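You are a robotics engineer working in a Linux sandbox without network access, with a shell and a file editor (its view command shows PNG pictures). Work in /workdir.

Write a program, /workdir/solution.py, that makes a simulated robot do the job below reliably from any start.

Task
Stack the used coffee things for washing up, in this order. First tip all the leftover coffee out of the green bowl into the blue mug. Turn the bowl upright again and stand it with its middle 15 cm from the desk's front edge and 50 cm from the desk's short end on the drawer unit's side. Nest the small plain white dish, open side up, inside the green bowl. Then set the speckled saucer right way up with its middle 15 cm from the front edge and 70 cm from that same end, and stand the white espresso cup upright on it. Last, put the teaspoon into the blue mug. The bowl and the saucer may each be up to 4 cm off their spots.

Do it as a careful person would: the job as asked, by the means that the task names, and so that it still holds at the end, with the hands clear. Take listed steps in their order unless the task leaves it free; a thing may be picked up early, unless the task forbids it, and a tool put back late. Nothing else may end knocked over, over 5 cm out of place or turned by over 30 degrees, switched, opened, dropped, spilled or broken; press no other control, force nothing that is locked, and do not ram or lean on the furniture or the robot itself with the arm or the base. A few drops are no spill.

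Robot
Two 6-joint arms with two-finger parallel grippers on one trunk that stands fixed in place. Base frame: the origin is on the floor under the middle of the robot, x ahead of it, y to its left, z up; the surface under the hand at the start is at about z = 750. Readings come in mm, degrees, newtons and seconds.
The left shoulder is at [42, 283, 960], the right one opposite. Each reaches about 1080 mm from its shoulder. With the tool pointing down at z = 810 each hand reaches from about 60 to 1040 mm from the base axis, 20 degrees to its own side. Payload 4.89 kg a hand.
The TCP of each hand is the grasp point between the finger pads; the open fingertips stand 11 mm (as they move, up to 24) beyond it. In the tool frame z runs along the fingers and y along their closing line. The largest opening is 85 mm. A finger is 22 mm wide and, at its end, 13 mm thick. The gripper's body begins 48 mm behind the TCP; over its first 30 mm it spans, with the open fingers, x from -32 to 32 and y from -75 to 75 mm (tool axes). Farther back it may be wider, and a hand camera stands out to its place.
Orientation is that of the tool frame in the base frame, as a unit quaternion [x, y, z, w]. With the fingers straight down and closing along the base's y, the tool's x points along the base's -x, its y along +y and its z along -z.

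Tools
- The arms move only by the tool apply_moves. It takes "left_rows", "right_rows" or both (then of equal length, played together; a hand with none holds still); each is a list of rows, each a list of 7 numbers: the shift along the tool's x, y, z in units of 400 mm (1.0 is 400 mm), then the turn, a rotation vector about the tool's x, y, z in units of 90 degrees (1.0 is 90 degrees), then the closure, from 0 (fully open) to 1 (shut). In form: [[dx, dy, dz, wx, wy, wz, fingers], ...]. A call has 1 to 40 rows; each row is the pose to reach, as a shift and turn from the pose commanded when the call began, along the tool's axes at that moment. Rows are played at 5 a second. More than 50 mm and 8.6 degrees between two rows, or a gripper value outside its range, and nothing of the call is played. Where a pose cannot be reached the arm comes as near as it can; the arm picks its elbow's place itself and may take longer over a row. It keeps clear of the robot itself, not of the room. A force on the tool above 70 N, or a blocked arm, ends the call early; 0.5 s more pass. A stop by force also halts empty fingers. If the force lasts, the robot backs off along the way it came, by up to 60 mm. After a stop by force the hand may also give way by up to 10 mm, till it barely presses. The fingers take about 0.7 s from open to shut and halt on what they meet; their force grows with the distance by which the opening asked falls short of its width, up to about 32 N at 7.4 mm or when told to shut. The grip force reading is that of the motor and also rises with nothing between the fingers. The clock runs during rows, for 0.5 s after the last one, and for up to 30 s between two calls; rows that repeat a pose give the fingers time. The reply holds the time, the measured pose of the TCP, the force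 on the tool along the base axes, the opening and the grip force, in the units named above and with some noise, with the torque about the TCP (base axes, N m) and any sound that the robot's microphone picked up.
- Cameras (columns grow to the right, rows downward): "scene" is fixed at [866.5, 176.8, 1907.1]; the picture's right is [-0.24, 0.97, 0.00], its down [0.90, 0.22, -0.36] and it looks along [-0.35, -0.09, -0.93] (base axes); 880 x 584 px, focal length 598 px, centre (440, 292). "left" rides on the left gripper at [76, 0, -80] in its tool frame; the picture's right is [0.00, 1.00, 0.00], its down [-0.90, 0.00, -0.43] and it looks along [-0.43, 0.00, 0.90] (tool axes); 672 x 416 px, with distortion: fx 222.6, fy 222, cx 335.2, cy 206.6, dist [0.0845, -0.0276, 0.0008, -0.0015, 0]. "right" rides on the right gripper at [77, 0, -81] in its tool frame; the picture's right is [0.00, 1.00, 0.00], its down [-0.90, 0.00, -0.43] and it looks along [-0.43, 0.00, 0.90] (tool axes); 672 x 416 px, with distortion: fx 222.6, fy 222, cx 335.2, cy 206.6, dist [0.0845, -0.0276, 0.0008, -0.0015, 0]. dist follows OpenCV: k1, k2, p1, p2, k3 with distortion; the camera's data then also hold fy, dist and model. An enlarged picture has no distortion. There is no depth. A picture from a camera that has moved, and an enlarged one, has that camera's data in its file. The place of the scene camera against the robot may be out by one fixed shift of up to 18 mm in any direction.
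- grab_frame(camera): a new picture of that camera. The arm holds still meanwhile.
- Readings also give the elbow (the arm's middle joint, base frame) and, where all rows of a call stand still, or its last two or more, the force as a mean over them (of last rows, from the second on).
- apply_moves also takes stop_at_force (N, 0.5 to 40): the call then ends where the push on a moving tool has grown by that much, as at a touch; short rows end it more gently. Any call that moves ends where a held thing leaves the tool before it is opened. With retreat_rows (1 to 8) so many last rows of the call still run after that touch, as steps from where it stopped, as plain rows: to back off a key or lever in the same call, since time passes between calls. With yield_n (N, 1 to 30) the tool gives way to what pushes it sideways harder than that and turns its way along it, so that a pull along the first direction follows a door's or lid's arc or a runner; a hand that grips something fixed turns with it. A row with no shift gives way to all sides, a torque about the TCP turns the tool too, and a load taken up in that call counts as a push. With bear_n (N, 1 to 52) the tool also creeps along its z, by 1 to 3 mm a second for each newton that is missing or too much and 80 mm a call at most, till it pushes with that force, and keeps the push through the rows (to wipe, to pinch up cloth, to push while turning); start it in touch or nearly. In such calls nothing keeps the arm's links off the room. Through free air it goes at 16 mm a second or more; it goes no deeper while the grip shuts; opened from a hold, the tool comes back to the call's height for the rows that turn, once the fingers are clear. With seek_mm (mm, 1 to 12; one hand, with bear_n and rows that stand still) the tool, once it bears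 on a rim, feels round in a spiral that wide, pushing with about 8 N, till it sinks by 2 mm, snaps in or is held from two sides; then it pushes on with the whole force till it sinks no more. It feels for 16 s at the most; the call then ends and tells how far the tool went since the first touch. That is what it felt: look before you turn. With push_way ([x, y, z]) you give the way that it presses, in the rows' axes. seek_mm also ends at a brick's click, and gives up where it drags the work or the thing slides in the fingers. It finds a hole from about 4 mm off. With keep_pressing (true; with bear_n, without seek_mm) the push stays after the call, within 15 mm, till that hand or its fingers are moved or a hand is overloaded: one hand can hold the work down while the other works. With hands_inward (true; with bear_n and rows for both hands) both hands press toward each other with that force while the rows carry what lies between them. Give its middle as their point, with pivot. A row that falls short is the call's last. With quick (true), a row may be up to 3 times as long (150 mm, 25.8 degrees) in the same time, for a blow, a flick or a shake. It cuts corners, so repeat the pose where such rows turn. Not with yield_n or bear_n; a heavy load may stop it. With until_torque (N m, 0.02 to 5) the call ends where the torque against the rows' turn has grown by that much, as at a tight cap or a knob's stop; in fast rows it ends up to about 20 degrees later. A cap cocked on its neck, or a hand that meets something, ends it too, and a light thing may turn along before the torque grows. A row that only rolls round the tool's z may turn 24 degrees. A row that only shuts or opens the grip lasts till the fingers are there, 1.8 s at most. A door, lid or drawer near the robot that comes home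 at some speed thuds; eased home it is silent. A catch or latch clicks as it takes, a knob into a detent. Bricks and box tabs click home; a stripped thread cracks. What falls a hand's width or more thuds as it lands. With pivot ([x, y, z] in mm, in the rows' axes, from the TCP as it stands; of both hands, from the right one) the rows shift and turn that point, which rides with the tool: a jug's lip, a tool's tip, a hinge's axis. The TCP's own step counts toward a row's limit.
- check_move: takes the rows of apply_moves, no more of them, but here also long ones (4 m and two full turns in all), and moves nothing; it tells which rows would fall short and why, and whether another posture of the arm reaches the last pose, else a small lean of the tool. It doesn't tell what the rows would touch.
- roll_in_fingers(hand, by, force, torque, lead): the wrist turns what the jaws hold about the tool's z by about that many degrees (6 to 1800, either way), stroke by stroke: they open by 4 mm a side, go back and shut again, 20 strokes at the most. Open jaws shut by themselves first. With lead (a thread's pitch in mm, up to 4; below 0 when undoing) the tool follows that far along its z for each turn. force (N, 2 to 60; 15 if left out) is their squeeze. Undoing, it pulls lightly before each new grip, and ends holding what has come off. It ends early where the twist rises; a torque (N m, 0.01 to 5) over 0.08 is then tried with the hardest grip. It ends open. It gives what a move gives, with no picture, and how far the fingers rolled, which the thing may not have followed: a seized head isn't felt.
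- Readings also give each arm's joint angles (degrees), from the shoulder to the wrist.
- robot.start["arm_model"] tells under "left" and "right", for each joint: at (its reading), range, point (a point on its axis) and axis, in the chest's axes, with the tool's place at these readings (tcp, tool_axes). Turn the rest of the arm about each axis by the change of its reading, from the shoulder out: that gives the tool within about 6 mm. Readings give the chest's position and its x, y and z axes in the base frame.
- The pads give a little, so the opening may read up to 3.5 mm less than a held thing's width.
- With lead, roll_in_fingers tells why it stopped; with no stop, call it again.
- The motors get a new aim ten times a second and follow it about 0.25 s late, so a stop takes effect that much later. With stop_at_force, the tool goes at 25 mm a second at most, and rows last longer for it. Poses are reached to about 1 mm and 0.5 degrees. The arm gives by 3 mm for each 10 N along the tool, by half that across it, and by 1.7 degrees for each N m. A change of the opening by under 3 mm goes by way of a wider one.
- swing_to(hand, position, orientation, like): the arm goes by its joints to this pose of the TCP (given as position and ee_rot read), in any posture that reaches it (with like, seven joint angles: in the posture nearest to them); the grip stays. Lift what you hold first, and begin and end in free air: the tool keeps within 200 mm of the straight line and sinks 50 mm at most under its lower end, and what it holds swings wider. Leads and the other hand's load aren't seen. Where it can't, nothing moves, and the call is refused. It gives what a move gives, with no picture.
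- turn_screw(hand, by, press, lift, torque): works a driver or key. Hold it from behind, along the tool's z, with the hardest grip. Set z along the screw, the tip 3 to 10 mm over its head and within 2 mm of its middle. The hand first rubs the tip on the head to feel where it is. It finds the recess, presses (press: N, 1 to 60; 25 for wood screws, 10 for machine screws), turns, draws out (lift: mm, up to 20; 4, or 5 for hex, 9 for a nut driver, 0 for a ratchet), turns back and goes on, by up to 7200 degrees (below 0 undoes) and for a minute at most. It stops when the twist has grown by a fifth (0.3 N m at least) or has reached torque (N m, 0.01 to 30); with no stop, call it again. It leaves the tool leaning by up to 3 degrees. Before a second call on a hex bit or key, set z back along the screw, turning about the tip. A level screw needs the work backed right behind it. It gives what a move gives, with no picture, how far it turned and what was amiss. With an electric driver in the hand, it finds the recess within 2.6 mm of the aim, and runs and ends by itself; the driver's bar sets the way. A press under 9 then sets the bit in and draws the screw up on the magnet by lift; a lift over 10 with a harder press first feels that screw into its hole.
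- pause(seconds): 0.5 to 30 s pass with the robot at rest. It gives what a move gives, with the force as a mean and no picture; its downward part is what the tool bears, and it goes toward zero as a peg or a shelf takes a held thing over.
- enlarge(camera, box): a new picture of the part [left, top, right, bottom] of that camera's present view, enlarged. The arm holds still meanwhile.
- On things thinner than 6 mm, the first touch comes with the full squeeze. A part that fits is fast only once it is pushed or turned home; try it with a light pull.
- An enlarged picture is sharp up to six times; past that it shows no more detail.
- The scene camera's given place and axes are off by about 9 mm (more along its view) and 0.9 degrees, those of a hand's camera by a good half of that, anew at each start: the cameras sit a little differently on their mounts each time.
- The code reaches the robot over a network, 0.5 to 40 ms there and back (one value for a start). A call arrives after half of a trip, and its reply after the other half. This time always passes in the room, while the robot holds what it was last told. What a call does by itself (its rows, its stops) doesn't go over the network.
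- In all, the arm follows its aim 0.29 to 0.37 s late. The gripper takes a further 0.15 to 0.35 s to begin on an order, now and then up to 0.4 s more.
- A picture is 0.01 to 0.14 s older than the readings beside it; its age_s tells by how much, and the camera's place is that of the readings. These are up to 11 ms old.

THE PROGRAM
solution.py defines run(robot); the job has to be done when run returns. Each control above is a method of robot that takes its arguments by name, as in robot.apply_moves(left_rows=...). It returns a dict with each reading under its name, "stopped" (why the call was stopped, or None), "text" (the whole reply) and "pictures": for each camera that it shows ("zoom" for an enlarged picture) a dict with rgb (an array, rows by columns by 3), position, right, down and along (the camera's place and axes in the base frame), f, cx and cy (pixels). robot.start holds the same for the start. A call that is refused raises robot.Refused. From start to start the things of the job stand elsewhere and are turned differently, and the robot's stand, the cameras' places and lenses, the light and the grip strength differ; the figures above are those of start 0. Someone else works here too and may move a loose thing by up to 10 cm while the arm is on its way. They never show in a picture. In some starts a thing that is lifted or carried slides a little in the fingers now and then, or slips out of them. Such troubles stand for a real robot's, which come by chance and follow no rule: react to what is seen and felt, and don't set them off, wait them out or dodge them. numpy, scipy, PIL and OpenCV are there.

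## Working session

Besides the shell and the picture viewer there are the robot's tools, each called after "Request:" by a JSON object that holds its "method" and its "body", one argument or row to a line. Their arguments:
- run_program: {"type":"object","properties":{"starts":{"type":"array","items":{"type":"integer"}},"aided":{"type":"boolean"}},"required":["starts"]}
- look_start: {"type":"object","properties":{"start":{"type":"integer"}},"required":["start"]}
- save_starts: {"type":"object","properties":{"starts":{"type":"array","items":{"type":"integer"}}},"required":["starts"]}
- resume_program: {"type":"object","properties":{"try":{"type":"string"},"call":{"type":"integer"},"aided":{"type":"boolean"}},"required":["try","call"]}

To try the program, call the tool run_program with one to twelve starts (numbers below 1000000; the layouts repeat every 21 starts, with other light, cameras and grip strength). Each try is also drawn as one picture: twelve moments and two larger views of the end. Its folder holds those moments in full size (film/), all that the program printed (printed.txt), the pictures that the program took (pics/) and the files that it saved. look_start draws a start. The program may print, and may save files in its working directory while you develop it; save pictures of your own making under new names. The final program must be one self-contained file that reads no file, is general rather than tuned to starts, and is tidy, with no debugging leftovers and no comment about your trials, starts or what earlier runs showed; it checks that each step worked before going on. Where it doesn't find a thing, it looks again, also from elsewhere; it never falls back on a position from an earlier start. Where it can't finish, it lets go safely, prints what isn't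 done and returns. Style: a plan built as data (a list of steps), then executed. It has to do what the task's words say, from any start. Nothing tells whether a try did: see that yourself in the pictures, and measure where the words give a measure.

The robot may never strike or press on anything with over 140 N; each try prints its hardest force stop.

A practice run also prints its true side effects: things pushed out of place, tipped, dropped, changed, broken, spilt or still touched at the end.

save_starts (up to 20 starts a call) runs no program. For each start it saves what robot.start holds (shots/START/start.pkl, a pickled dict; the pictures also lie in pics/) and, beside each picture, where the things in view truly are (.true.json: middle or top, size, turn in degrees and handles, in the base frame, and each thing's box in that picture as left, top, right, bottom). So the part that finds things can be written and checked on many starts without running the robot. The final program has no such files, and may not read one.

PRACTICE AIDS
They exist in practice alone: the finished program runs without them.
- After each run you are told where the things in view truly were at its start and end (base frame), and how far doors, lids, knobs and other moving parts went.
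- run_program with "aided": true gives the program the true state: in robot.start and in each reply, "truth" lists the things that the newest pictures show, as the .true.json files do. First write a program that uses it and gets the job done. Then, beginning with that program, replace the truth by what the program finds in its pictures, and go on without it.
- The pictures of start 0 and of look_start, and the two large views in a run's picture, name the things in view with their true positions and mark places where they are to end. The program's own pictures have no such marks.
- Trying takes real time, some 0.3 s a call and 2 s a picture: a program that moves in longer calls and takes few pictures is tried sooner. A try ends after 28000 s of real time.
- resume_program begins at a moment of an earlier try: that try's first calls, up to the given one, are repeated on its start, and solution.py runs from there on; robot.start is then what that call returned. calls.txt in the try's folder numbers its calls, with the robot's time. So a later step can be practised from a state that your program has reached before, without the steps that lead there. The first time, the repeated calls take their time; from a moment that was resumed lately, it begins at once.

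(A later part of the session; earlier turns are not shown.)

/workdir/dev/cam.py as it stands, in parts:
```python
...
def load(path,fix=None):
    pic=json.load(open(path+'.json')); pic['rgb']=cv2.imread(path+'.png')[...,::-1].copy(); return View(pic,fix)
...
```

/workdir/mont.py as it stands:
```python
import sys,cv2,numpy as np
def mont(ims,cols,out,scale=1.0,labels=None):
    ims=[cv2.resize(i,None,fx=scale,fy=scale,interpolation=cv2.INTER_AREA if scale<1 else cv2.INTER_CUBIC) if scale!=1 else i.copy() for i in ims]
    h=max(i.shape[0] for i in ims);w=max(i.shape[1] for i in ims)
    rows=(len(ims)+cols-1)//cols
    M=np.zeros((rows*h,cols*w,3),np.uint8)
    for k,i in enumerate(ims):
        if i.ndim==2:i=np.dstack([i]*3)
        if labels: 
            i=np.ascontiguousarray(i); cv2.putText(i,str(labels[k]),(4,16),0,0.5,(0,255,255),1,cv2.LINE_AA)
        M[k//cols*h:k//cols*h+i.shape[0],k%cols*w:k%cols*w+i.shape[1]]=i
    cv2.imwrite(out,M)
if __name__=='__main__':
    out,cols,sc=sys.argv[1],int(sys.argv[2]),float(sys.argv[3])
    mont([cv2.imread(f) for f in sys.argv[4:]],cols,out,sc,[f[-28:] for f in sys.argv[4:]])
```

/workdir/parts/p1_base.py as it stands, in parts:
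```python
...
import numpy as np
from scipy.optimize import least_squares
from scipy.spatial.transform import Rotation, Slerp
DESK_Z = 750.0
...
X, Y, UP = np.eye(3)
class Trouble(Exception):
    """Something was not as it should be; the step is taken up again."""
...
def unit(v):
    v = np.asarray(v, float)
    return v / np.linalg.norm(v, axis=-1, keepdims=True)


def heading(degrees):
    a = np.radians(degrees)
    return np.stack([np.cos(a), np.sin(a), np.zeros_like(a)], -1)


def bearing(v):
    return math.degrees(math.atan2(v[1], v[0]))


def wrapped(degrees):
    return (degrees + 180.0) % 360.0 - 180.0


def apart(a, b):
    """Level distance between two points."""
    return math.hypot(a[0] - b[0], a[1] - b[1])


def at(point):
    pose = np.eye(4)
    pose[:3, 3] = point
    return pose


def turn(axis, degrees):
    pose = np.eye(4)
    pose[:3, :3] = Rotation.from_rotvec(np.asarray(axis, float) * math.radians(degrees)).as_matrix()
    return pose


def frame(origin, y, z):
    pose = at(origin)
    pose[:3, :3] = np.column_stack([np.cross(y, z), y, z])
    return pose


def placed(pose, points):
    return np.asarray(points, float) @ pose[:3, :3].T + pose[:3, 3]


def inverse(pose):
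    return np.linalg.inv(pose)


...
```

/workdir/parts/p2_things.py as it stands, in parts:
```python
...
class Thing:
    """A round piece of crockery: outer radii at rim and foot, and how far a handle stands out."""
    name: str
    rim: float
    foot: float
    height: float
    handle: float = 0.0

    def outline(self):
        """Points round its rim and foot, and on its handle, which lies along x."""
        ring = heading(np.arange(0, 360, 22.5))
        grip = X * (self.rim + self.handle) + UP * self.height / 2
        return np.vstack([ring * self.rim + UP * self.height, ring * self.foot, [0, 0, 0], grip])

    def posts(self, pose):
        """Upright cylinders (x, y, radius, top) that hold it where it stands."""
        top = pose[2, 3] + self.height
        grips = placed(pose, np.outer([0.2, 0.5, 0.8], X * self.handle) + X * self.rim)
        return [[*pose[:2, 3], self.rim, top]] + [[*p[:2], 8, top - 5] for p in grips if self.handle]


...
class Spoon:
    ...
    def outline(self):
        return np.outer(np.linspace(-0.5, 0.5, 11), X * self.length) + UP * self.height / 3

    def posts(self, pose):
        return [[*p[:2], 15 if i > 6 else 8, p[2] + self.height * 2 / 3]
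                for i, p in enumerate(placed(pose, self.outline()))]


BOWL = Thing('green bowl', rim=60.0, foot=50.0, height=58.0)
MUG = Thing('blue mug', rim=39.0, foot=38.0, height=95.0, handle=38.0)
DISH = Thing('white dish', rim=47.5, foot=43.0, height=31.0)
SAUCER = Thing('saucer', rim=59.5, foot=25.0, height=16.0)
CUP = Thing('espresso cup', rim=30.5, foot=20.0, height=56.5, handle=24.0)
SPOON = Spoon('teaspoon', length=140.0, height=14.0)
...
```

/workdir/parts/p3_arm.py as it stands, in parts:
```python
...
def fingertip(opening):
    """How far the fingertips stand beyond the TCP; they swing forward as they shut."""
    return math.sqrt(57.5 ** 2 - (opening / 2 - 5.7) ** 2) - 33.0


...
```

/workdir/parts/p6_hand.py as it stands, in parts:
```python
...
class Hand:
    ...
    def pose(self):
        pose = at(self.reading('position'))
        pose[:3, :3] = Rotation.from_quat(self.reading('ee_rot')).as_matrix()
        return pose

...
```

View /workdir/v/a.png

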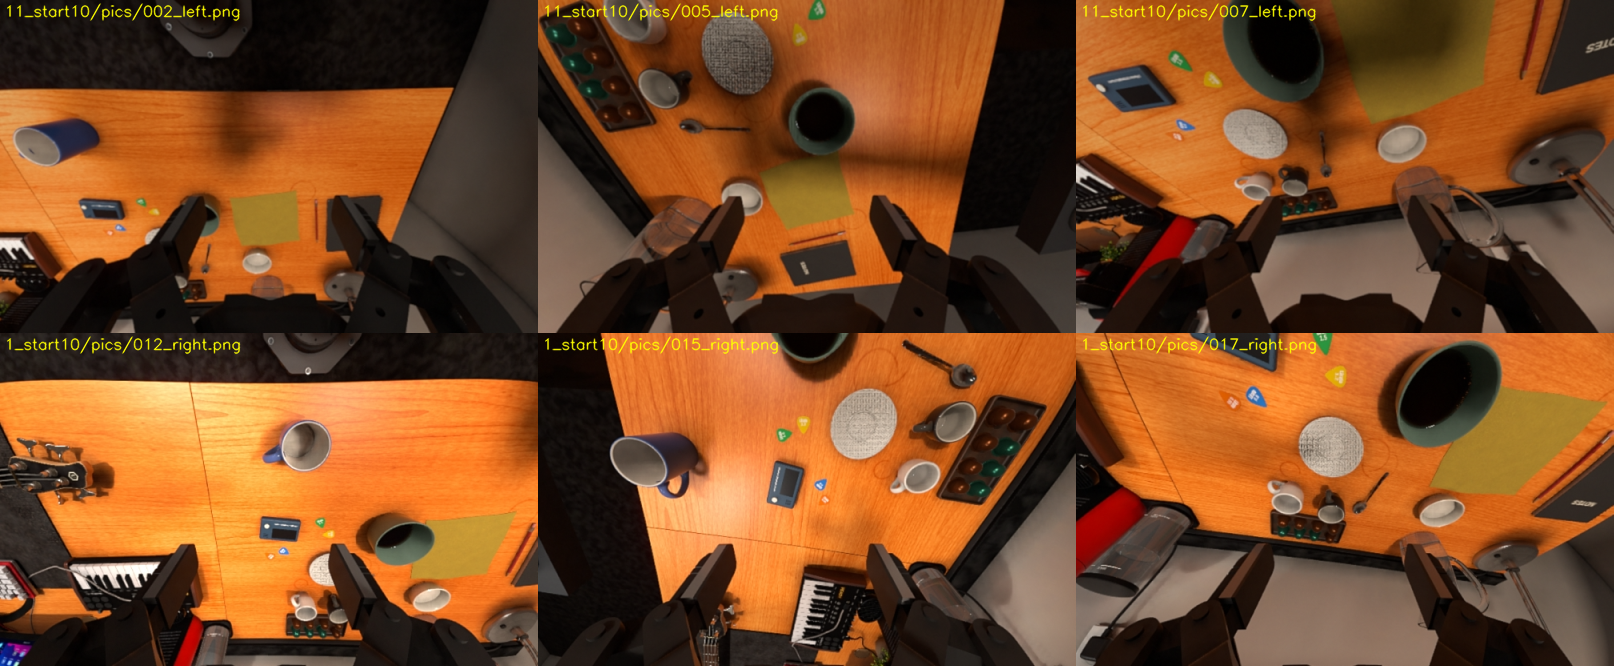

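View /workdir/v/b.png

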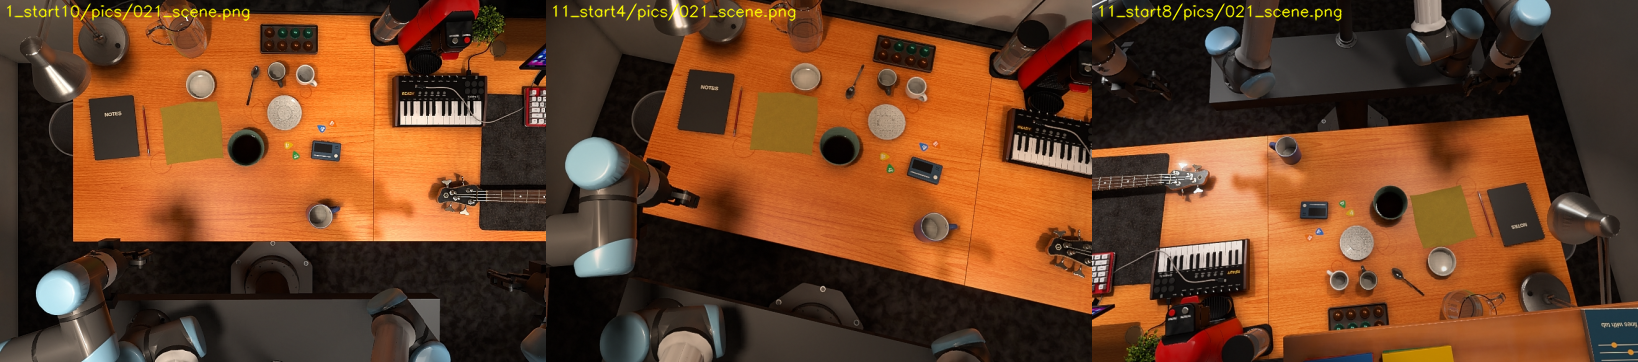

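```bash
cd /workdir; cat > parts/p4_view.py <<'E'
# ---------------------------------------------------------------- pictures

def gripper_hulls(opening):
    """Sets of corners in the tool frame whose hulls cover the gripper in its own camera's picture."""
    def block(x, ys, zs):
        return np.array(list(itertools.product((-x, x), ys, zs)))

    half, tip = opening / 2, fingertip(opening)
    one_side = [block(12.5, (half - 1.5, half + 15), (tip + 1.5, tip - 40)),
                np.vstack([block(17, (half - 2, half + 27), (tip - 38, tip - 56)), block(20, (5, 30), [-62])]),
                np.vstack([block(13, (half + 10, half + 26), [tip - 48]), block(13, (48, 77), (-29, -66))])]
    return one_side + [hull * [1, -1, 1] for hull in one_side] + [block(33, (-38, 38), (-47, -62))]


class View:
    """A picture with its camera.  `mount` is how far the camera sits off its given place."""

    def __init__(self, picture, mount=np.zeros(6)):
        self.rgb = picture['rgb']
        self.focal = np.array([picture['f'], picture.get('fy') or picture['f']])
        self.centre = np.array([picture['cx'], picture['cy']])
        self.dist = np.zeros(5) if picture.get('dist') is None else np.array(picture['dist'], float)
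        along = unit(picture['along'])
        self.given = frame(picture['position'], unit(np.cross(along, picture['right'])), along)
        self.free = np.zeros(self.rgb.shape[:2], np.float32)
        self.free[2:-2, 2:-2] = 1
        self.logs = np.log(self.rgb.astype(np.float32) + 8)
        self.mounted(mount)

    def mounted(self, mount):
        self.pose = self.given @ at(mount[:3]) @ turn(mount[3:], 1)
        self.eye = self.pose[:3, 3]

    def hide(self, hulls):
        """Mark what lies behind these sets of points as unseen."""
        for hull in hulls:
            cv2.fillConvexPoly(self.free, cv2.convexHull(self.pixels(hull).round().astype(np.int32)), 0)

    def pixels(self, points):
        local = (points - self.eye) @ self.pose[:3, :3]
        flat = np.clip(local[..., :2] / np.maximum(local[..., 2:], 1e-3), -9, 9)
        x, y = flat[..., 0], flat[..., 1]
        k1, k2, p1, p2, k3 = self.dist
        r2 = np.minimum(x * x + y * y, 3.0)
        swell = 1 + r2 * (k1 + r2 * (k2 + r2 * k3))
        bent = np.stack([x * swell + 2 * p1 * x * y + p2 * (r2 + 2 * x * x),
                         y * swell + p1 * (r2 + 2 * y * y) + 2 * p2 * x * y], -1)
        return bent * self.focal + self.centre

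    def rays(self, points):
        """Directions to the points in the camera's own axes."""
        return (points - self.eye) @ self.pose[:3, :3]

    def hits(self, rays, z):
        ways = rays @ self.pose[:3, :3].T
        return self.eye + ways * (z - self.eye[2]) / ways[..., 2:]

    def sample(self, image, points):
        """The image's values at a table of points, and 1 where the point is in plain view."""
        where = self.pixels(points).astype(np.float32)
        return (cv2.remap(image, where, None, cv2.INTER_LINEAR, borderMode=cv2.BORDER_REPLICATE),
                cv2.remap(self.free, where, None, cv2.INTER_NEAREST))


def level_grid(middle, reach, pitch, z):
    """A square table of points at height z; x grows down its rows and y along them."""
    steps = np.arange(-round(reach / pitch), round(reach / pitch) + 1) * pitch
    x, y = np.meshgrid(middle[0] + steps, middle[1] + steps, indexing='ij')
    return np.dstack([x, y, np.full_like(x, z, dtype=float)])


def same_spots(a, b, search):
    """Rays of two views to the same marks on the desk, found by matching patches of its top."""
    half, pitch = 13, 1.5
    grid = level_grid((a.hits(UP, DESK_Z) + b.hits(UP, DESK_Z)) / 2, 420, pitch, DESK_Z)
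    (one, seen_a), (other, seen_b) = (view.sample(view.logs[..., 1].copy(), grid) for view in (a, b))
    one, other = (cv2.GaussianBlur(g, (0, 0), 1) - cv2.GaussianBlur(g, (0, 0), 5) for g in (one, other))
    reach = half + search
    seen = cv2.erode(np.uint8(seen_a * seen_b), np.ones((2 * half + 9,) * 2, np.uint8))
    seen[:reach] = seen[-reach:] = seen[:, :reach] = seen[:, -reach:] = 0
    marks = cv2.goodFeaturesToTrack(one, 220, 0.002, 12, mask=seen, blockSize=9)
    pairs = []
    for j, i in [] if marks is None else marks[:, 0].astype(int):
        fit = cv2.matchTemplate(other[i - reach:i + reach + 1, j - reach:j + reach + 1],
                                one[i - half:i + half + 1, j - half:j + half + 1], cv2.TM_CCOEFF_NORMED)
        u, v = np.unravel_index(fit.argmax(), fit.shape)
        if fit[u, v] > 0.7 and 0 < min(u, v) and max(u, v) < 2 * search:
            shift = [u + summit(fit[u - 1:u + 2, v]) - search, v + summit(fit[u, v - 1:v + 2]) - search, 0]
            pairs.append([grid[i, j], grid[i, j] + pitch * np.array(shift)])
    pairs = np.reshape(pairs, (-1, 2, 3))
    return a.rays(pairs[:, 0]), b.rays(pairs[:, 1])


def summit(three):
    """Where the peak lies between three samples whose middle one is the highest."""
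    return (three[0] - three[2]) / (2 * (three[0] - 2 * three[1] + three[2]) - 1e-9)


def calibrate(views):
    """The mount that makes several views of one hand's camera agree on the desk top."""
    def misses(mount):
        for view in views:
            view.mounted(mount)
        return np.concatenate([(a.hits(from_a, DESK_Z) - b.hits(from_b, DESK_Z))[:, :2]
                               for a, b, from_a, from_b in matches])

    def softened(mount, scale):
        miss = misses(mount)
        size = np.linalg.norm(miss, axis=1, keepdims=True) + 1e-9
        return np.r_[(miss / size * scale * np.sqrt(np.log1p((size / scale) ** 2))).ravel(),
                     mount / [8, 8, 12, 1, 1, 1]]

    mount = np.zeros(6)
    for search, scales in ((16, (4, 2, 1)), (4, (1, 0.5))):
        matches = [(a, b, *same_spots(a, b, search)) for a, b in itertools.combinations(views, 2)]
        for scale in scales:
            mount = least_squares(softened, mount, args=(scale,)).x
        agreeing = np.sum(np.linalg.norm(misses(mount), axis=1) < 1.2)
    if agreeing < 40:
        raise Trouble('the views of a hand camera do not agree')
    return mount


E
cat > dev/lab.py <<'E'
import sys,json,glob,os,re,time,pickle
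sys.path[:0]=['/workdir']
import numpy as np,cv2
from mont import mont
src=''.join(open(f).read() for f in sorted(glob.glob('/workdir/parts/p[1-6]*.py')))
exec(compile(src,'parts','exec'))
def picture(path):
    pic=json.load(open(path+'.json')); pic['rgb']=cv2.imread(path+'.png')[...,::-1].copy(); return pic
CAM=frame([76.5,0,-80.5],unit([-.9027,0,-.4303]),unit([-.4303,0,.9027]))
def view(path,mount=np.zeros(6),opening=85):
    v=View(picture(path),mount)
    if 'scene' not in path and opening is not None:
        v.tool=v.given@inverse(CAM); v.hide([placed(v.tool,h) for h in gripper_hulls(opening)])
    return v
NAMES={'slop bowl':BOWL,'mug':MUG,'sugar dish':DISH,'saucer':SAUCER,'espresso cup':CUP,'teaspoon':SPOON}
def true_pose(t):
    th=NAMES[t['name']]; p=at([*t['centre'][:2],t['foot_top_z'][0]])@turn(UP,t['yaw'])
    return p@at(-X*getattr(th,'handle',0)/2)
def truth(n):
    d={}
    for c in ['scene','left','right']:
        for t in json.load(open(f'/workdir/shots/{n%21}/pics/000_{c}.true.json'))['things']: d.setdefault(t['name'],t)
    x,y,_=d['side desk top']['top']
    return {NAMES[k]:true_pose(t) for k,t in d.items() if k in NAMES},np.array([x-200,y+550])
def draw(v,pts,im=None,col=(0,255,255)):
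    im=v.rgb[...,::-1].copy() if im is None else im
    for u in v.pixels(np.asarray(pts)).reshape(-1,2): cv2.circle(im,(int(u[0]*16),int(u[1]*16)),14,col,-1,cv2.LINE_AA,4)
    return im
E
cat > dev/t10.py <<'E'
exec(open('/workdir/dev/lab.py').read())
ims=[]
for d in sorted(glob.glob('runs/011_start*')):
    n=int(d.split('start')[1]); T,_=truth(n)
    for side in('left','right'):
        vs=[view(f[:-4]) for f in sorted(glob.glob(f'{d}/pics/*_{side}.png'))]
        t=time.time(); m=calibrate(vs[:4]); print(n,side,m.round(2),round(time.time()-t,1), (calibrate([view(f[:-4]) for f in sorted(glob.glob(f'{d}/pics/*_{side}.png'))][1:4])-m).round(2))
        v=vs[2]; im=v.rgb[...,::-1].copy(); im[v.free==0]//=2; im[v.free==0,0]+=80
        for th,p in T.items(): draw(v,placed(p,th.outline()[:16]),im)
        if n!=10: ims.append(im)
for f,o in(('runs/008_start0/pics/083_left',5),('runs/005_start0/pics/065_right',34)):
    v=view(f,opening=o); im=v.rgb[...,::-1].copy(); im[v.free==0,0]+=80; ims.append(im)
mont(ims,2,'v/a.png')
E
python dev/t10.py
```

```text
10 left [-1.23  2.75 -4.98 -0.14  0.16  0.32] 2.8 [ 0.14  0.19 -0.25  0.02 -0.02  0.03]
10 right [ 4.93 -4.66 -0.63  0.36 -0.42 -0.04] 3.6 [-0.13  0.21 -0.11  0.02  0.01  0.01]
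4 left [ 2.3   2.73  5.92  0.11  0.29 -0.46] 3.1 [ 0.14  0.03 -0.15  0.01 -0.    0.01]
4 right [-4.19 -2.9  -8.81 -0.16 -0.38  0.18] 2.9 [ 0.2   0.01  0.03  0.01 -0.03  0.01]
8 left [-1.32 -2.6  -0.35 -0.24  0.53  0.26] 3.0 [ 0.19  0.11  0.16 -0.   -0.03 -0.  ]
8 right [ 4.65  4.53  9.04 -0.12  0.19 -0.47] 2.7 [ 0.16  0.12  0.01  0.02 -0.02 -0.  ]
```

View /workdir/v/a.png

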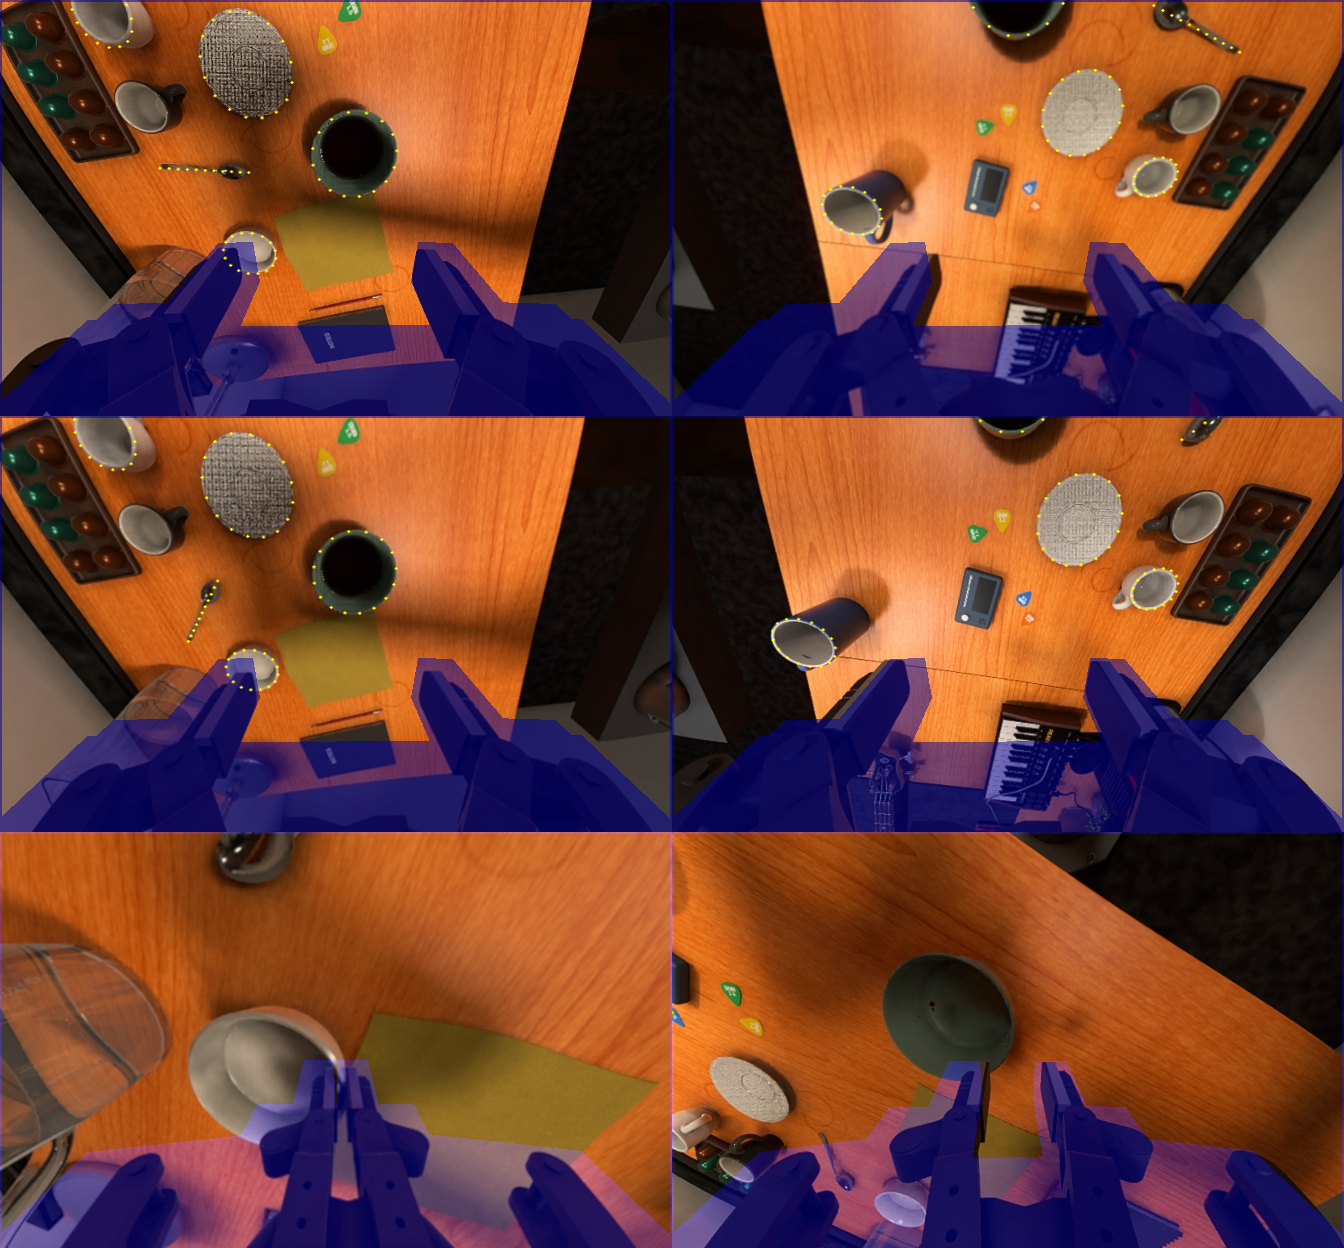

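```bash
cd /workdir; sed -i 's/block(33, (-38, 38), (-47, -62))/block(24, (-38, 38), (-50, -62))/' parts/p4_view.py; cat > dev/t11.py <<'E'
exec(open('/workdir/dev/lab.py').read())
import collections
S=collections.defaultdict(list)
def feats(l): return np.stack([l[...,1]-l[...,0],l[...,2]-l[...,0],l.mean(-1)],-1)
ring=heading(np.arange(0,360,10))
for n in range(40):
    T,c=truth(n)
    for cam in('left','right','scene'):
        v=view(f'shots/{n}/pics/000_{cam}')
        g=level_grid([c[0]+380,c[1]-700],330,6,DESK_Z); l,ok=v.sample(v.logs,g); F=feats(l[ok>0]); w=np.median(F,0); S['wood'].append(w)
        g=level_grid([c[0]+130,c[1]-560],110,3,DESK_Z); l,ok=v.sample(v.logs,g)
        if ok.mean()>.9 and cam!='scene': S['wood99'].append(np.percentile(feats(l[ok>0]),99,axis=0)-w); S['wood1'].append(np.percentile(feats(l[ok>0]),1,axis=0)-w)
        T2=dict(T); dark=Thing('dark',33,20,60)
        for th,p in T.items():
            if th is SPOON: continue
            rs=np.array([.5,.6,.7])[:,None,None]
            l,ok=v.sample(v.logs,placed(p,ring*rs*th.rim+UP*th.height))
            if ok.mean()>.99 and cam!='scene':
                f=np.median(feats(l).reshape(-1,3),0); S[th.name].append(f); S[th.name+' rel'].append(f-w)
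for k,a in sorted(S.items()):
    a=np.array(a); print('%-18s'%k,len(a),*[np.percentile(a[:,i],[0,10,50,90,100]).round(2) for i in range(3)])
E
python dev/t11.py
```

```text
blue mug           66 [-0.3  -0.17 -0.14 -0.08 -0.05] [-0.54 -0.34 -0.27 -0.2  -0.14] [4.28 4.48 4.75 5.02 5.21]
blue mug rel       66 [0.26 0.37 0.47 0.51 0.53] [0.86 1.07 1.26 1.35 1.42] [-0.2  -0.    0.21  0.34  0.63]
espresso cup       32 [-0.23 -0.13 -0.1  -0.06 -0.01] [-0.43 -0.24 -0.2  -0.16 -0.08] [4.65 4.69 4.84 5.06 5.12]
espresso cup rel   32 [0.3  0.37 0.5  0.54 0.56] [0.92 1.05 1.27 1.4  1.43] [0.08 0.19 0.26 0.34 0.39]
green bowl         78 [-0.5  -0.1   0.05  0.1   0.13] [-0.7  -0.26 -0.16 -0.09 -0.05] [2.25 2.59 3.3  3.97 4.41]
green bowl rel     78 [-0.07  0.51  0.64  0.71  0.74] [0.45 1.14 1.36 1.47 1.53] [-2.21 -1.86 -1.22 -0.6  -0.34]
saucer             27 [-0.15 -0.12 -0.09 -0.05 -0.01] [-0.29 -0.25 -0.2  -0.15 -0.07] [4.53 4.79 4.99 5.31 5.41]
saucer rel         27 [0.32 0.4  0.51 0.54 0.54] [0.93 1.07 1.31 1.38 1.39] [0.14 0.35 0.5  0.54 0.6 ]
white dish         62 [-0.25 -0.14 -0.12 -0.07 -0.05] [-0.5  -0.32 -0.27 -0.19 -0.15] [4.75 4.88 5.01 5.17 5.24]
white dish rel     62 [0.35 0.45 0.5  0.52 0.54] [0.99 1.12 1.27 1.36 1.39] [0.33 0.41 0.52 0.57 0.62]
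wood               120 [-0.72 -0.65 -0.6  -0.5  -0.43] [-1.76 -1.62 -1.46 -1.26 -1.06] [4.26 4.41 4.54 4.76 4.91]
wood1              71 [-0.42 -0.28 -0.19 -0.15 -0.12] [-0.98 -0.8  -0.56 -0.45 -0.29] [-1.54 -1.18 -0.93 -0.59 -0.25]
wood99             71 [-0.07 -0.02  0.06  0.09  0.52] [0.03 0.19 0.4  0.55 1.27] [-0.    0.1   0.3   0.44  0.53]
```

```bash
cd /workdir; python - <<'E'
s=open('parts/p4_view.py').read()
s=s.replace('''    """A picture with its camera.  `mount` is how far the camera sits off its given place."""

    def __init__(self, picture, mount=np.zeros(6)):
''','''    """A picture with its camera.  `mount` is how far the camera sits off its given place,
    and `hulls` are sets of points that block the view."""

    def __init__(self, picture, mount=np.zeros(6), hulls=()):
''')
s=s.replace('''        self.free = np.zeros(self.rgb.shape[:2], np.float32)
        self.free[2:-2, 2:-2] = 1
        self.logs = np.log(self.rgb.astype(np.float32) + 8)
        self.mounted(mount)
''','''        self.mounted(mount)
        self.free = np.zeros(self.rgb.shape[:2], np.float32)
        self.free[2:-2, 2:-2] = 1
        for hull in hulls:
            cv2.fillConvexPoly(self.free, self.silhouette(hull), 0)
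        self._sort_colours()

    def _sort_colours(self):
        """Grade each pixel against the desk's orange wood, whatever the light and the cast."""
        red, green, blue = np.moveaxis(np.log(cv2.GaussianBlur(self.rgb.astype(np.float32), (0, 0), 0.7) + 8), 2, 0)
        self.tones = np.dstack([green - red, blue - red, (red + green + blue) / 3])
        wooden = (self.tones[..., 1] < -0.85) & (self.tones[..., 0] < -0.3)
        wood = np.median(self.tones[wooden], 0) if wooden.any() else np.float32([-0.6, -1.45, 4.5])
        light = self.tones[..., 2] - wood[2]
        self.plain = ramp(self.tones[..., 1] / wood[1], 0.68, 0.40)
        self.white = self.plain * ramp(light, -1.1, -0.5) * ramp(self.tones[..., 0], 0.10, 0.02)
        self.dark = self.plain * (1 - self.white)
        self.light = light
''')
a=s.index('    def hide(self, hulls):'); b=s.index('    def pixels(self, points):')
s=s[:a]+'''    def silhouette(self, points):
        return cv2.convexHull(self.pixels(points).round().astype(np.int32))

'''+s[b:]
s=s.replace("view.sample(view.logs[..., 1].copy(), grid)","view.sample(view.light, grid)")
s=s.replace('''class View:''','''def ramp(values, none, full):
    return np.clip((values - none) / (full - none), 0, 1).astype(np.float32)


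class View:''')
open('parts/p4_view.py','w').write(s)
s=open('dev/lab.py').read()
a=s.index("def view("); b=s.index("NAMES=")
s=s[:a]+'''def view(path,mount=np.zeros(6),opening=85):
    p=picture(path)
    if 'scene' in path: return View(p)
    a=unit(p['along']); tool=frame(p['position'],unit(np.cross(a,p['right'])),a)@inverse(CAM)
    v=View(p,mount,[placed(tool,h) for h in gripper_hulls(opening)]); v.tool=tool; v.path=path
    return v
def mounts(d):
    f=d+'/mounts.pkl'
    if not os.path.exists(f):
        pickle.dump({s:calibrate([view(f[:-4]) for f in sorted(glob.glob(f'{d}/pics/*_{s}.png'))[:4]]) for s in('left','right')},open(f,'wb'))
    return pickle.load(open(f,'rb'))
def survey(d):
    m=mounts(d); return [view(f[:-4],m[s]) for s in('left','right') for f in sorted(glob.glob(f'{d}/pics/*_{s}.png'))[:4]]
def grey(a,lo=0,hi=1): return np.dstack([np.uint8(np.clip((a-lo)/(hi-lo),0,1)*255)]*3)
'''+s[b:]
open('dev/lab.py','w').write(s)
E
cat > dev/t12.py <<'E'
exec(open('/workdir/dev/lab.py').read())
ims=[]
for d,k in(('runs/011_start4',2),('runs/011_start10',6),('runs/011_start10',7),('runs/011_start8',3)):
    v=survey(d)[k]; ims+=[v.rgb[:300,:,::-1],np.uint8(255*np.dstack([v.white,v.white+v.dark,v.white]))[:300]]
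mont(ims,2,'v/a.png')
E
python dev/t12.py
```

```text
(no output)
```

View /workdir/v/a.png

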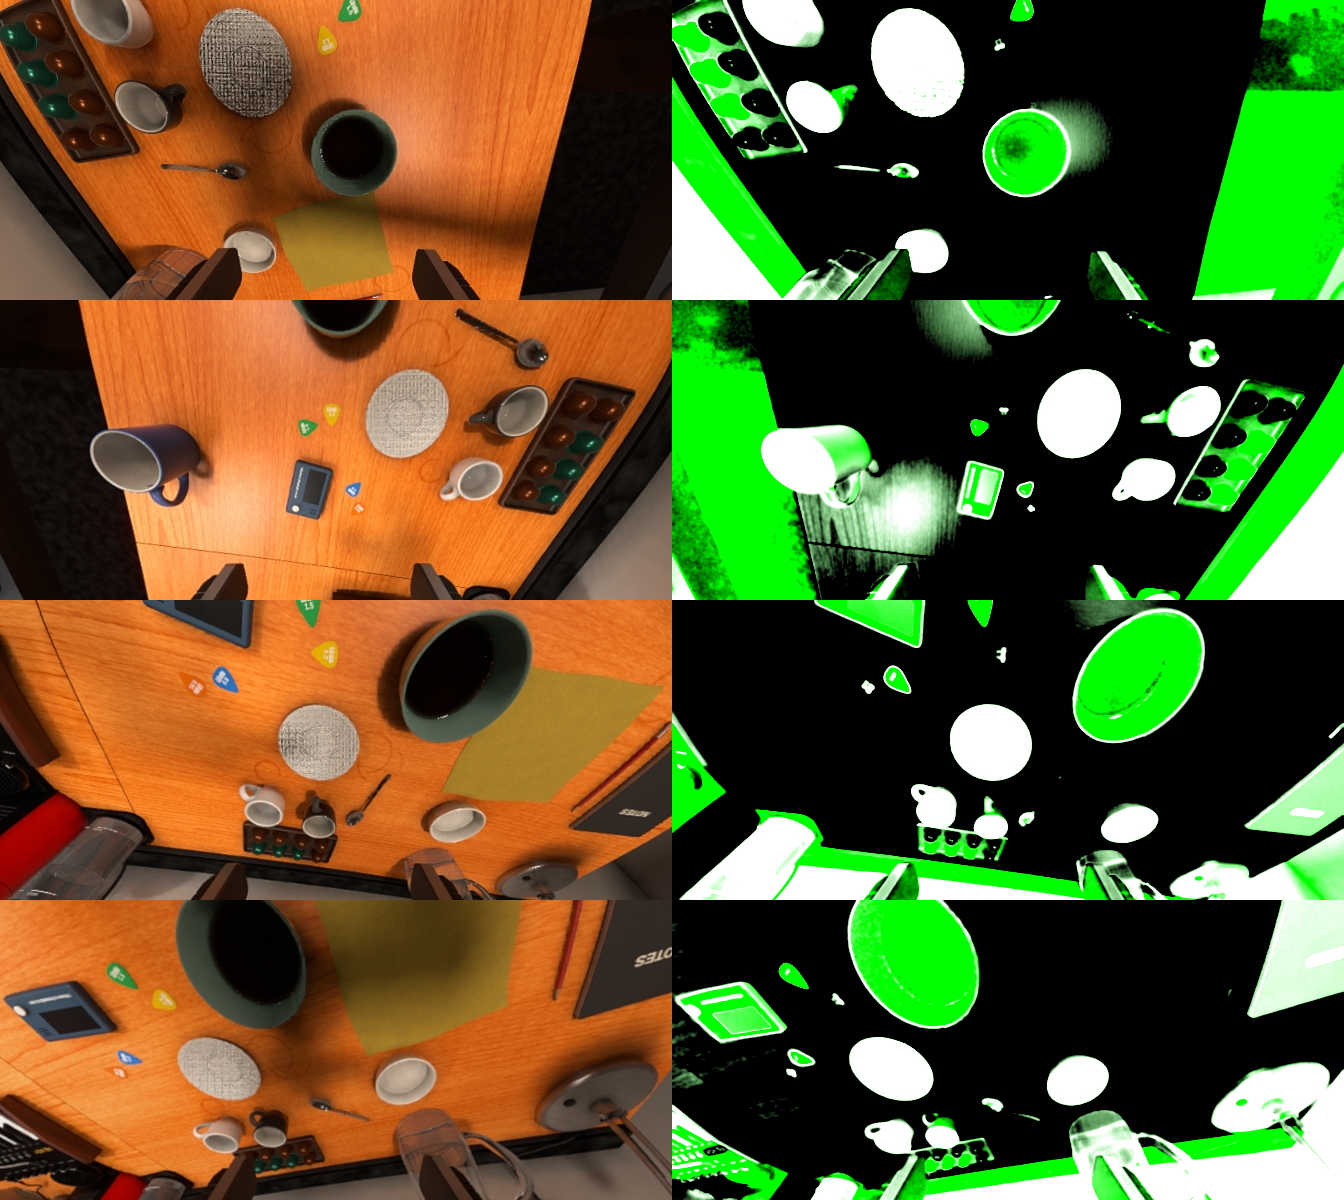

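```bash
cd /workdir; python - <<'E'
s=open('parts/p4_view.py').read()
a=s.index("        light = self.tones[..., 2] - wood[2]"); b=s.index('    def mounted(self, mount):')
s=s[:a]+'''        greener, bluer = self.tones[..., 0], self.tones[..., 1]
        self.light = self.tones[..., 2] - wood[2]
        self.plain = np.minimum(ramp(bluer / wood[1], 0.68, 0.40), ramp(greener / wood[0], 0.78, 0.48))
        white = self.plain * ramp(self.light, -1.2, -0.6) * ramp(np.maximum(greener, bluer), 0.10, 0.02)
        black = ramp(self.light, -1.3, -1.7)
        self.shades = {'white': white,
                       'green': np.maximum(self.plain * ramp(greener, -0.06, 0.03), black),
                       'blue': self.plain * ramp(bluer - greener, -0.02, 0.12),
                       'black': black}

'''+s[b:]
open('parts/p4_view.py','w').write(s)
s=open('parts/p2_things.py').read()
s=s.replace('''    height: float
    handle: float = 0.0
''','''    height: float
    inside: str = 'white'
    outside: str = 'white'
    handle: float = 0.0
''')
s=s.replace("foot=50.0, height=58.0)","foot=50.0, height=58.0, inside='green', outside='green')").replace("height=95.0, handle","height=95.0, outside='blue', handle")
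open('parts/p2_things.py','w').write(s)
E
cat > parts/p5_see.py <<'E'
# ---------------------------------------------------------------- finding things

def mean_under(values, seen, kernel):
    """The mean of the values that are seen under the kernel, and the share that is seen."""
    kernel = np.float32(kernel) / np.sum(kernel)
    share = cv2.filter2D(seen, -1, kernel, borderType=cv2.BORDER_CONSTANT)
    return cv2.filter2D(values * seen, -1, kernel, borderType=cv2.BORDER_CONSTANT) / np.maximum(share, 0.05), share


def peaks(score, grid, count, spacing):
    """The best places of a table of scores, each with its score."""
    score = score.copy()
    for _ in range(count):
        index = np.unravel_index(score.argmax(), score.shape)
        yield grid[index], score[index]
        score[np.linalg.norm(grid - grid[index], axis=-1) < spacing] = -9


def rim_places(thing, views, near, reach):
    """Places within reach where a disc of the thing's colour and size lies at the height of its rim."""
    pitch = 2.0
    grid = level_grid(near, reach + thing.rim + 10, pitch, near[2] + thing.height)
    radius = np.linalg.norm(level_grid([0, 0], thing.rim + 10, pitch, 0), axis=-1)
    bands = [(0, thing.rim - 8), (thing.rim - 8, thing.rim - 1.5), (thing.rim + 1.5, thing.rim + 8)]
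    total, weight = 0, 0.15
    for view in views:
        shade, seen = view.sample(view.shades[thing.inside], grid)
        (core, _), (inner, share), (outer, _) = (
            mean_under(shade, seen, (radius >= a) & (radius < b)) for a, b in bands)
        vote = ramp(share, 0.35, 0.8)
        total, weight = total + vote * (inner - outer) * (0.5 + core / 2), weight + vote
    within = np.linalg.norm(grid[..., :2] - near[:2], axis=-1) <= reach
    return [(place - UP * thing.height, score)
            for place, score in peaks(total / weight * within, grid, 3, thing.rim)]


def fit_rim(thing, views, pose, spread):
    """Move the pose till the rim lies on the pictures' edges; `spread` is how far its x, y, z and
    its two tilts may be off.  Gives the pose and the share of the rim that shows an edge."""
    ways = heading(np.arange(0, 360, 4.0))
    offsets = np.arange(-16, 16.1, 0.25)
    spread, chance = np.array(spread, float), np.random.default_rng(0)
    for _ in range(2):
        rim = pose @ at(UP * thing.height)
        table = ways[:, None] * (thing.rim + offsets)[:, None]
        edges, slopes = [], []
        for view in views:
            tones, seen = view.sample(view.tones, placed(rim, table))
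            eye = placed(inverse(rim), view.eye)
            blur = max(0.5, 0.6 * np.linalg.norm(eye) / view.focal[0]) / 0.25
            steps = np.gradient(gaussian_filter(tones, (0.7, blur, 0), mode=('wrap', 'nearest', 'nearest')), axis=1)
            edge = np.linalg.norm(steps * [1, 1, 0.4], axis=-1) * blur
            shown = seen[:, 40:-40].min(1) > 0
            edges.append((edge / (edge + 0.06) * seen)[shown])
            parallax = (thing.rim - ways @ eye) / eye[2]
            lever = math.radians(thing.rim) * parallax
            slopes.append(np.column_stack([ways[:, :2], parallax, lever * ways[:, 1], -lever * ways[:, 0]])[shown])
        edges, slopes = np.vstack(edges), np.vstack(slopes)
        if len(edges) < 25:
            return pose, 0.0

        def strengths(moves):
            index = np.clip(np.rint((moves @ slopes.T - offsets[0]) / 0.25).astype(int), 0, len(offsets) - 1)
            return edges[np.arange(len(edges)), index]

        best = np.zeros(5)
        for shrink in 0.6 ** np.arange(8):
            moves = np.vstack([best, best + chance.normal(size=(900, 5)) * spread * shrink])
            unlikely = np.sum((moves / np.maximum(spread, 1e-6)) ** 2, 1)
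            best = moves[np.argmax(strengths(moves).mean(1) - 0.004 * unlikely)]
        pose = rim @ at(best[:3]) @ turn([*best[3:], 0], 1) @ at(-UP * thing.height)
    return pose, np.mean(strengths(best[None]) > 0.3)


def find_handle(thing, views, place):
    """The bearing of the handle, and how plainly it shows in the thing's outside colour."""
    bearings = np.arange(0, 360, 5.0)
    loop = [(0.3, 0.8), (0.6, 0.78), (0.8, 0.65), (0.82, 0.55), (0.75, 0.45)]
    points = np.stack([place + heading(bearings) * (thing.rim + out * thing.handle) + UP * up * thing.height
                       for out, up in loop], 1)
    total, weight = 0.35, 1.0
    for view in views:
        shade, seen = view.sample(view.shades[thing.outside], points)
        body = np.zeros_like(view.free)
        cv2.fillConvexPoly(body, view.silhouette(place + thing.outline()[:-1] * [1.1, 1.1, 1]), 1)
        seen = seen * (1 - view.sample(body, points)[0])
        total, weight = total + (shade * seen).sum(1), weight + seen.sum(1)
    score = gaussian_filter(total / weight, 1, mode='wrap')
    return bearings[score.argmax()], score.max()


def spoon_marks(view, grid):
    """How much each point stands out from the wood about it, as a thin grey or dark thing does."""
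    tones, seen = view.sample(view.tones, grid)
    size = 2 * int(22 / (grid[1, 0, 0] - grid[0, 0, 0])) + 1
    about = cv2.medianBlur(np.uint8(np.clip(tones * 30 + 80, 0, 255)), size) / np.float32(30) - 80 / 30
    greener, bluer, lighter = np.moveaxis(tones - about, 2, 0)
    mark = np.maximum(ramp(bluer + greener, 0.05, 0.7), 0.8 * ramp(-lighter, 0.15, 0.8) * ramp(greener, -0.25, -0.1))
    return np.maximum(mark, view.sample(view.plain, grid)[0]), seen


def find_spoon(views, near, reach):
    """The pose of the spoon on the desk, and how well its outline matches."""
    def best_match(near, reach, pitch, bearings):
        grid = level_grid(near, reach + 90, pitch, DESK_Z + SPOON.height / 2)
        marks, seen = np.swapaxes([spoon_marks(view, grid) for view in views], 0, 1)
        marks, seen = (marks * seen).sum(0) / np.maximum(seen.sum(0), 1), seen.max(0)
        within = np.linalg.norm(grid[..., :2] - near[:2], axis=-1) <= reach
        found = []
        for angle in bearings:
            x, y, _ = np.moveaxis(level_grid([0, 0], 84, pitch, 0) @ turn(UP, angle)[:3, :3], 2, 0)
            bowl = np.hypot((x - 47.5) / 22.5, y / 14.5)
            contrasts = []
            for on, off in (((bowl < 0.9), (bowl > 1.2) & (bowl < 1.6)),
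                            ((abs(x + 22) < 46) & (abs(y) < 3.5), (abs(x + 30) < 50) & (abs(abs(y) - 11) < 3.5))):
                (inner, share), (outer, _) = mean_under(marks, seen, on), mean_under(marks, seen, off)
                contrasts.append(np.maximum(inner - outer, 0) * ramp(share, 0.2, 0.6))
            place, score = next(peaks(np.sqrt(contrasts[0] * contrasts[1]) * within, grid, 1, 0))
            found.append((at([*place[:2], DESK_Z]) @ turn(UP, angle), score))
        return max(found, key=lambda match: match[1])

    rough, _ = best_match(near, reach, 2.5, np.arange(0, 360, 6))
    return best_match(rough[:3, 3], 8, 1.0, bearing(rough[:3, 0]) + np.arange(-6, 6.1, 1))


def find(thing, views, near, reach):
    """The pose of the thing if the views show it standing within reach of `near`, else None."""
    if thing is SPOON:
        pose, score = find_spoon(views, near, reach)
        return pose if score > 0.3 else None
    for place, score in rim_places(thing, views, near, reach):
        pose, share = fit_rim(thing, views, at(place), (3, 3, 0, 0, 0))
        angle, handle = find_handle(thing, views, pose[:3, 3]) if thing.handle else (0, 1)
        if score > 0.3 and share > 0.5 and handle > 0.4:
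            return pose @ turn(UP, angle)
    return None


def find_corner(views):
    """The x of the desk's front edge and the y of its end on the drawer side, the robot's left."""
    grid = level_grid([450, 450], 330, 1.5, DESK_Z)
    wood, seen = np.swapaxes([view.sample(ramp(view.tones[..., 1], -0.6, -1.0) * (1 - view.shades['black']), grid)
                              for view in views], 0, 1)
    wood = np.where(seen > 0, wood, 1).min(0) * seen.max(0)
    sums = cv2.integral(wood - 0.5 * seen.max(0))
    i, j = np.unravel_index((sums[-1] - sums).argmax(), sums.shape)
    if min(i, j) < 10 or max(i, j) > len(grid) - 10:
        raise Trouble("the desk's corner is not in view")
    return grid[i, j, :2] - 0.75


def find_clutter(views, middle, known):
    """Posts (x, y, radius, top) over whatever else stands on the desk: a place counts as filled
    up to the height at which no view sees the bare desk through it."""
    grid = level_grid(middle, 420, 5.0, DESK_Z)
    top = np.zeros(grid.shape[:2], np.float32)
    for height in (4, 14, 24, 34, 44, 54, 64):
        filled, seen = np.swapaxes([view.sample(np.maximum(view.plain, ramp(view.light, -0.9, -1.3)),
                                                grid + UP * height) for view in views], 0, 1)
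        bare = np.sum((filled < 0.3) * seen, 0)
        top[(bare <= 0.2 * seen.sum(0)) & (seen.sum(0) > 1)] = height + 8
    for x, y, radius, _ in known:
        top[np.hypot(grid[..., 0] - x, grid[..., 1] - y) < radius + 16] = 0
    top = cv2.dilate(cv2.morphologyEx(top, cv2.MORPH_OPEN, np.ones((2, 2))), np.ones((3, 3)))[1::3, 1::3]
    places = grid[1::3, 1::3][top > 0]
    return np.column_stack([places[:, :2], np.full(len(places), 8.0), DESK_Z + top[top > 0]])


E
sed -i 's/^from scipy.optimize import least_squares/from scipy.ndimage import gaussian_filter\nfrom scipy.optimize import least_squares/' parts/p1_base.py
cat > dev/t13.py <<'E'
exec(open('/workdir/dev/lab.py').read())
ims=[]
for d in sorted(glob.glob('runs/011_start*')):
    n=int(d.split('start')[1]); T,c=truth(n); vs=survey(d)
    print(n,'corner',find_corner([view(vs[1].path)])-c,find_corner(vs[:4])-c)
    mid=np.array([c[0]+380,c[1]-720,DESK_Z])
    for th,p in T.items():
        t=time.time()
        if th is SPOON:
            q,sc=find_spoon(vs,mid,420); print('  spoon',(q-p)[:2,3].round(1),round(wrapped(bearing(q[:3,0])-bearing(p[:3,0]))),round(sc,2),round(time.time()-t,1))
            print('     single',[(lambda q,sc:(round(apart(q[:3,3],p[:3,3]),1),round(wrapped(bearing(q[:3,0])-bearing(p[:3,0]))),round(float(sc),2)))(*find_spoon([v],p[:3,3]+[20,30,0],120)) for v in (vs[2],vs[3],vs[6],vs[7])]); continue
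        out=[]
        for pl,sc in rim_places(th,vs,mid,420)[:2]:
            q,sh=fit_rim(th,vs,at(pl),(3,3,0,0,0)); a,h=find_handle(th,vs,q[:3,3]) if th.handle else (0,1)
            out.append('%s sc %.2f sh %.2f h %.0f %.2f'%((q-p)[:2,3].round(1),sc,sh,wrapped(a-bearing(p[:3,0])) if th.handle else 0,h))
        print('  ',th.name,*out,round(time.time()-t,1),sep=' | ')
    known=[q for th,p in T.items() for q in th.posts(p)]
    P=find_clutter(vs,mid,known); g=level_grid(mid,420,1.6,DESK_Z); v=view(glob.glob(d+'/pics/021_scene.png')[0][:-4]); im=v.sample(v.rgb,g)[0][...,::-1].copy()
    for x,y,r,top in P: cv2.circle(im,(int((y-g[0,0,1])/1.6),int((x-g[0,0,0])/1.6)),3,[int(k) for k in cv2.applyColorMap(np.uint8([[(top-750)*3.4]]),cv2.COLORMAP_JET)[0,0]],-1)
    print(len(P)); ims.append(im)
mont(ims,3,'v/a.png')
E
python dev/t13.py
```

```text
10 corner [-5.75 -3.25] [-2.75  2.75]
   | green bowl | [-0.2  0. ] sc 0.75 sh 1.00 h 0 1.00 | [ 322.8 -130.8] sc 0.07 sh 0.75 h 0 1.00 | 1.8
   | blue mug | [ 0.6 -0.5] sc 0.77 sh 1.00 h -1 0.60 | [316.7 114.1] sc 0.26 sh 0.37 h -56 0.05 | 1.9
   | white dish | [-2.6 -0.5] sc 0.73 sh 1.00 h 0 1.00 | [  38.1 -366.9] sc 0.38 sh 0.70 h 0 1.00 | 1.9
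   | saucer | [0.3 0.2] sc 0.92 sh 1.00 h 0 1.00 | [100.1 290.6] sc 0.42 sh 0.81 h 0 1.00 | 2.2
   | espresso cup | [ 8.5 95.1] sc 0.81 sh 1.00 h -30 0.18 | [3.1 0.3] sc 0.55 sh 0.95 h 0 0.78 | 2.0
  spoon [ 1.  -0.5] 1 0.68 12.8
     single [(1.0, 1, 0.75), (2.1, 0, 0.74), (1.5, 1, 0.84), (2.5, 3, 0.66)]
903
4 corner [-5.75  0.25] [-1.25  0.25]
   | green bowl | [-0.4 -1.7] sc 0.75 sh 1.00 h 0 1.00 | [ 239.5 -503.8] sc 0.10 sh 0.53 h 0 1.00 | 2.2
   | blue mug | [-1.  -1.8] sc 0.76 sh 1.00 h 0 0.57 | [ 287.3 -207.2] sc 0.27 sh 0.80 h 0 0.35 | 2.1
   | white dish | [-2.1 -2.1] sc 0.80 sh 1.00 h 0 1.00 | [  37.6 -366. ] sc 0.37 sh 0.68 h 0 1.00 | 1.5
   | saucer | [-0.5 -1.4] sc 0.92 sh 1.00 h 0 1.00 | [ 99.9 288.5] sc 0.39 sh 0.79 h 0 1.00 | 1.6
   | espresso cup | [ 7.2 93.1] sc 0.80 sh 1.00 h -25 0.16 | [ 2.2 -1.2] sc 0.52 sh 0.95 h 0 0.80 | 1.6
  spoon [ 1.  -2.5] 0 0.8 11.4
     single [(1.6, -1, 0.87), (3.6, 1, 0.88), (2.9, 0, 0.84), (0.0, -2, 0.8)]
840
8 corner [-0.75 -3.25] [-2.25  2.75]
   | green bowl | [0.9 0.2] sc 0.80 sh 1.00 h 0 1.00 | [-324.4  -88.5] sc 0.10 sh 0.26 h 0 1.00 | 1.9
   | blue mug | [-1.2 -0.6] sc 0.83 sh 1.00 h 2 0.76 | [387.9 496. ] sc 0.27 sh 0.50 h 132 0.16 | 1.9
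   | white dish | [-1.6 -0.2] sc 0.80 sh 1.00 h 0 1.00 | [  38.3 -366.8] sc 0.39 sh 0.71 h 0 1.00 | 1.5
   | saucer | [-0.  -0.3] sc 0.93 sh 1.00 h 0 1.00 | [ 99.7 290.7] sc 0.38 sh 0.79 h 0 1.00 | 2.5
   | espresso cup | [ 7.7 94.4] sc 0.86 sh 1.00 h -30 0.20 | [ 1.9 -0.5] sc 0.57 sh 0.98 h 0 0.83 | 2.1
  spoon [2. 1.] 2 0.74 11.4
     single [(2.5, 1, 0.89), (2.9, 2, 0.7), (24.5, -24, 0.31), (2.1, 0, 0.85)]
879
```

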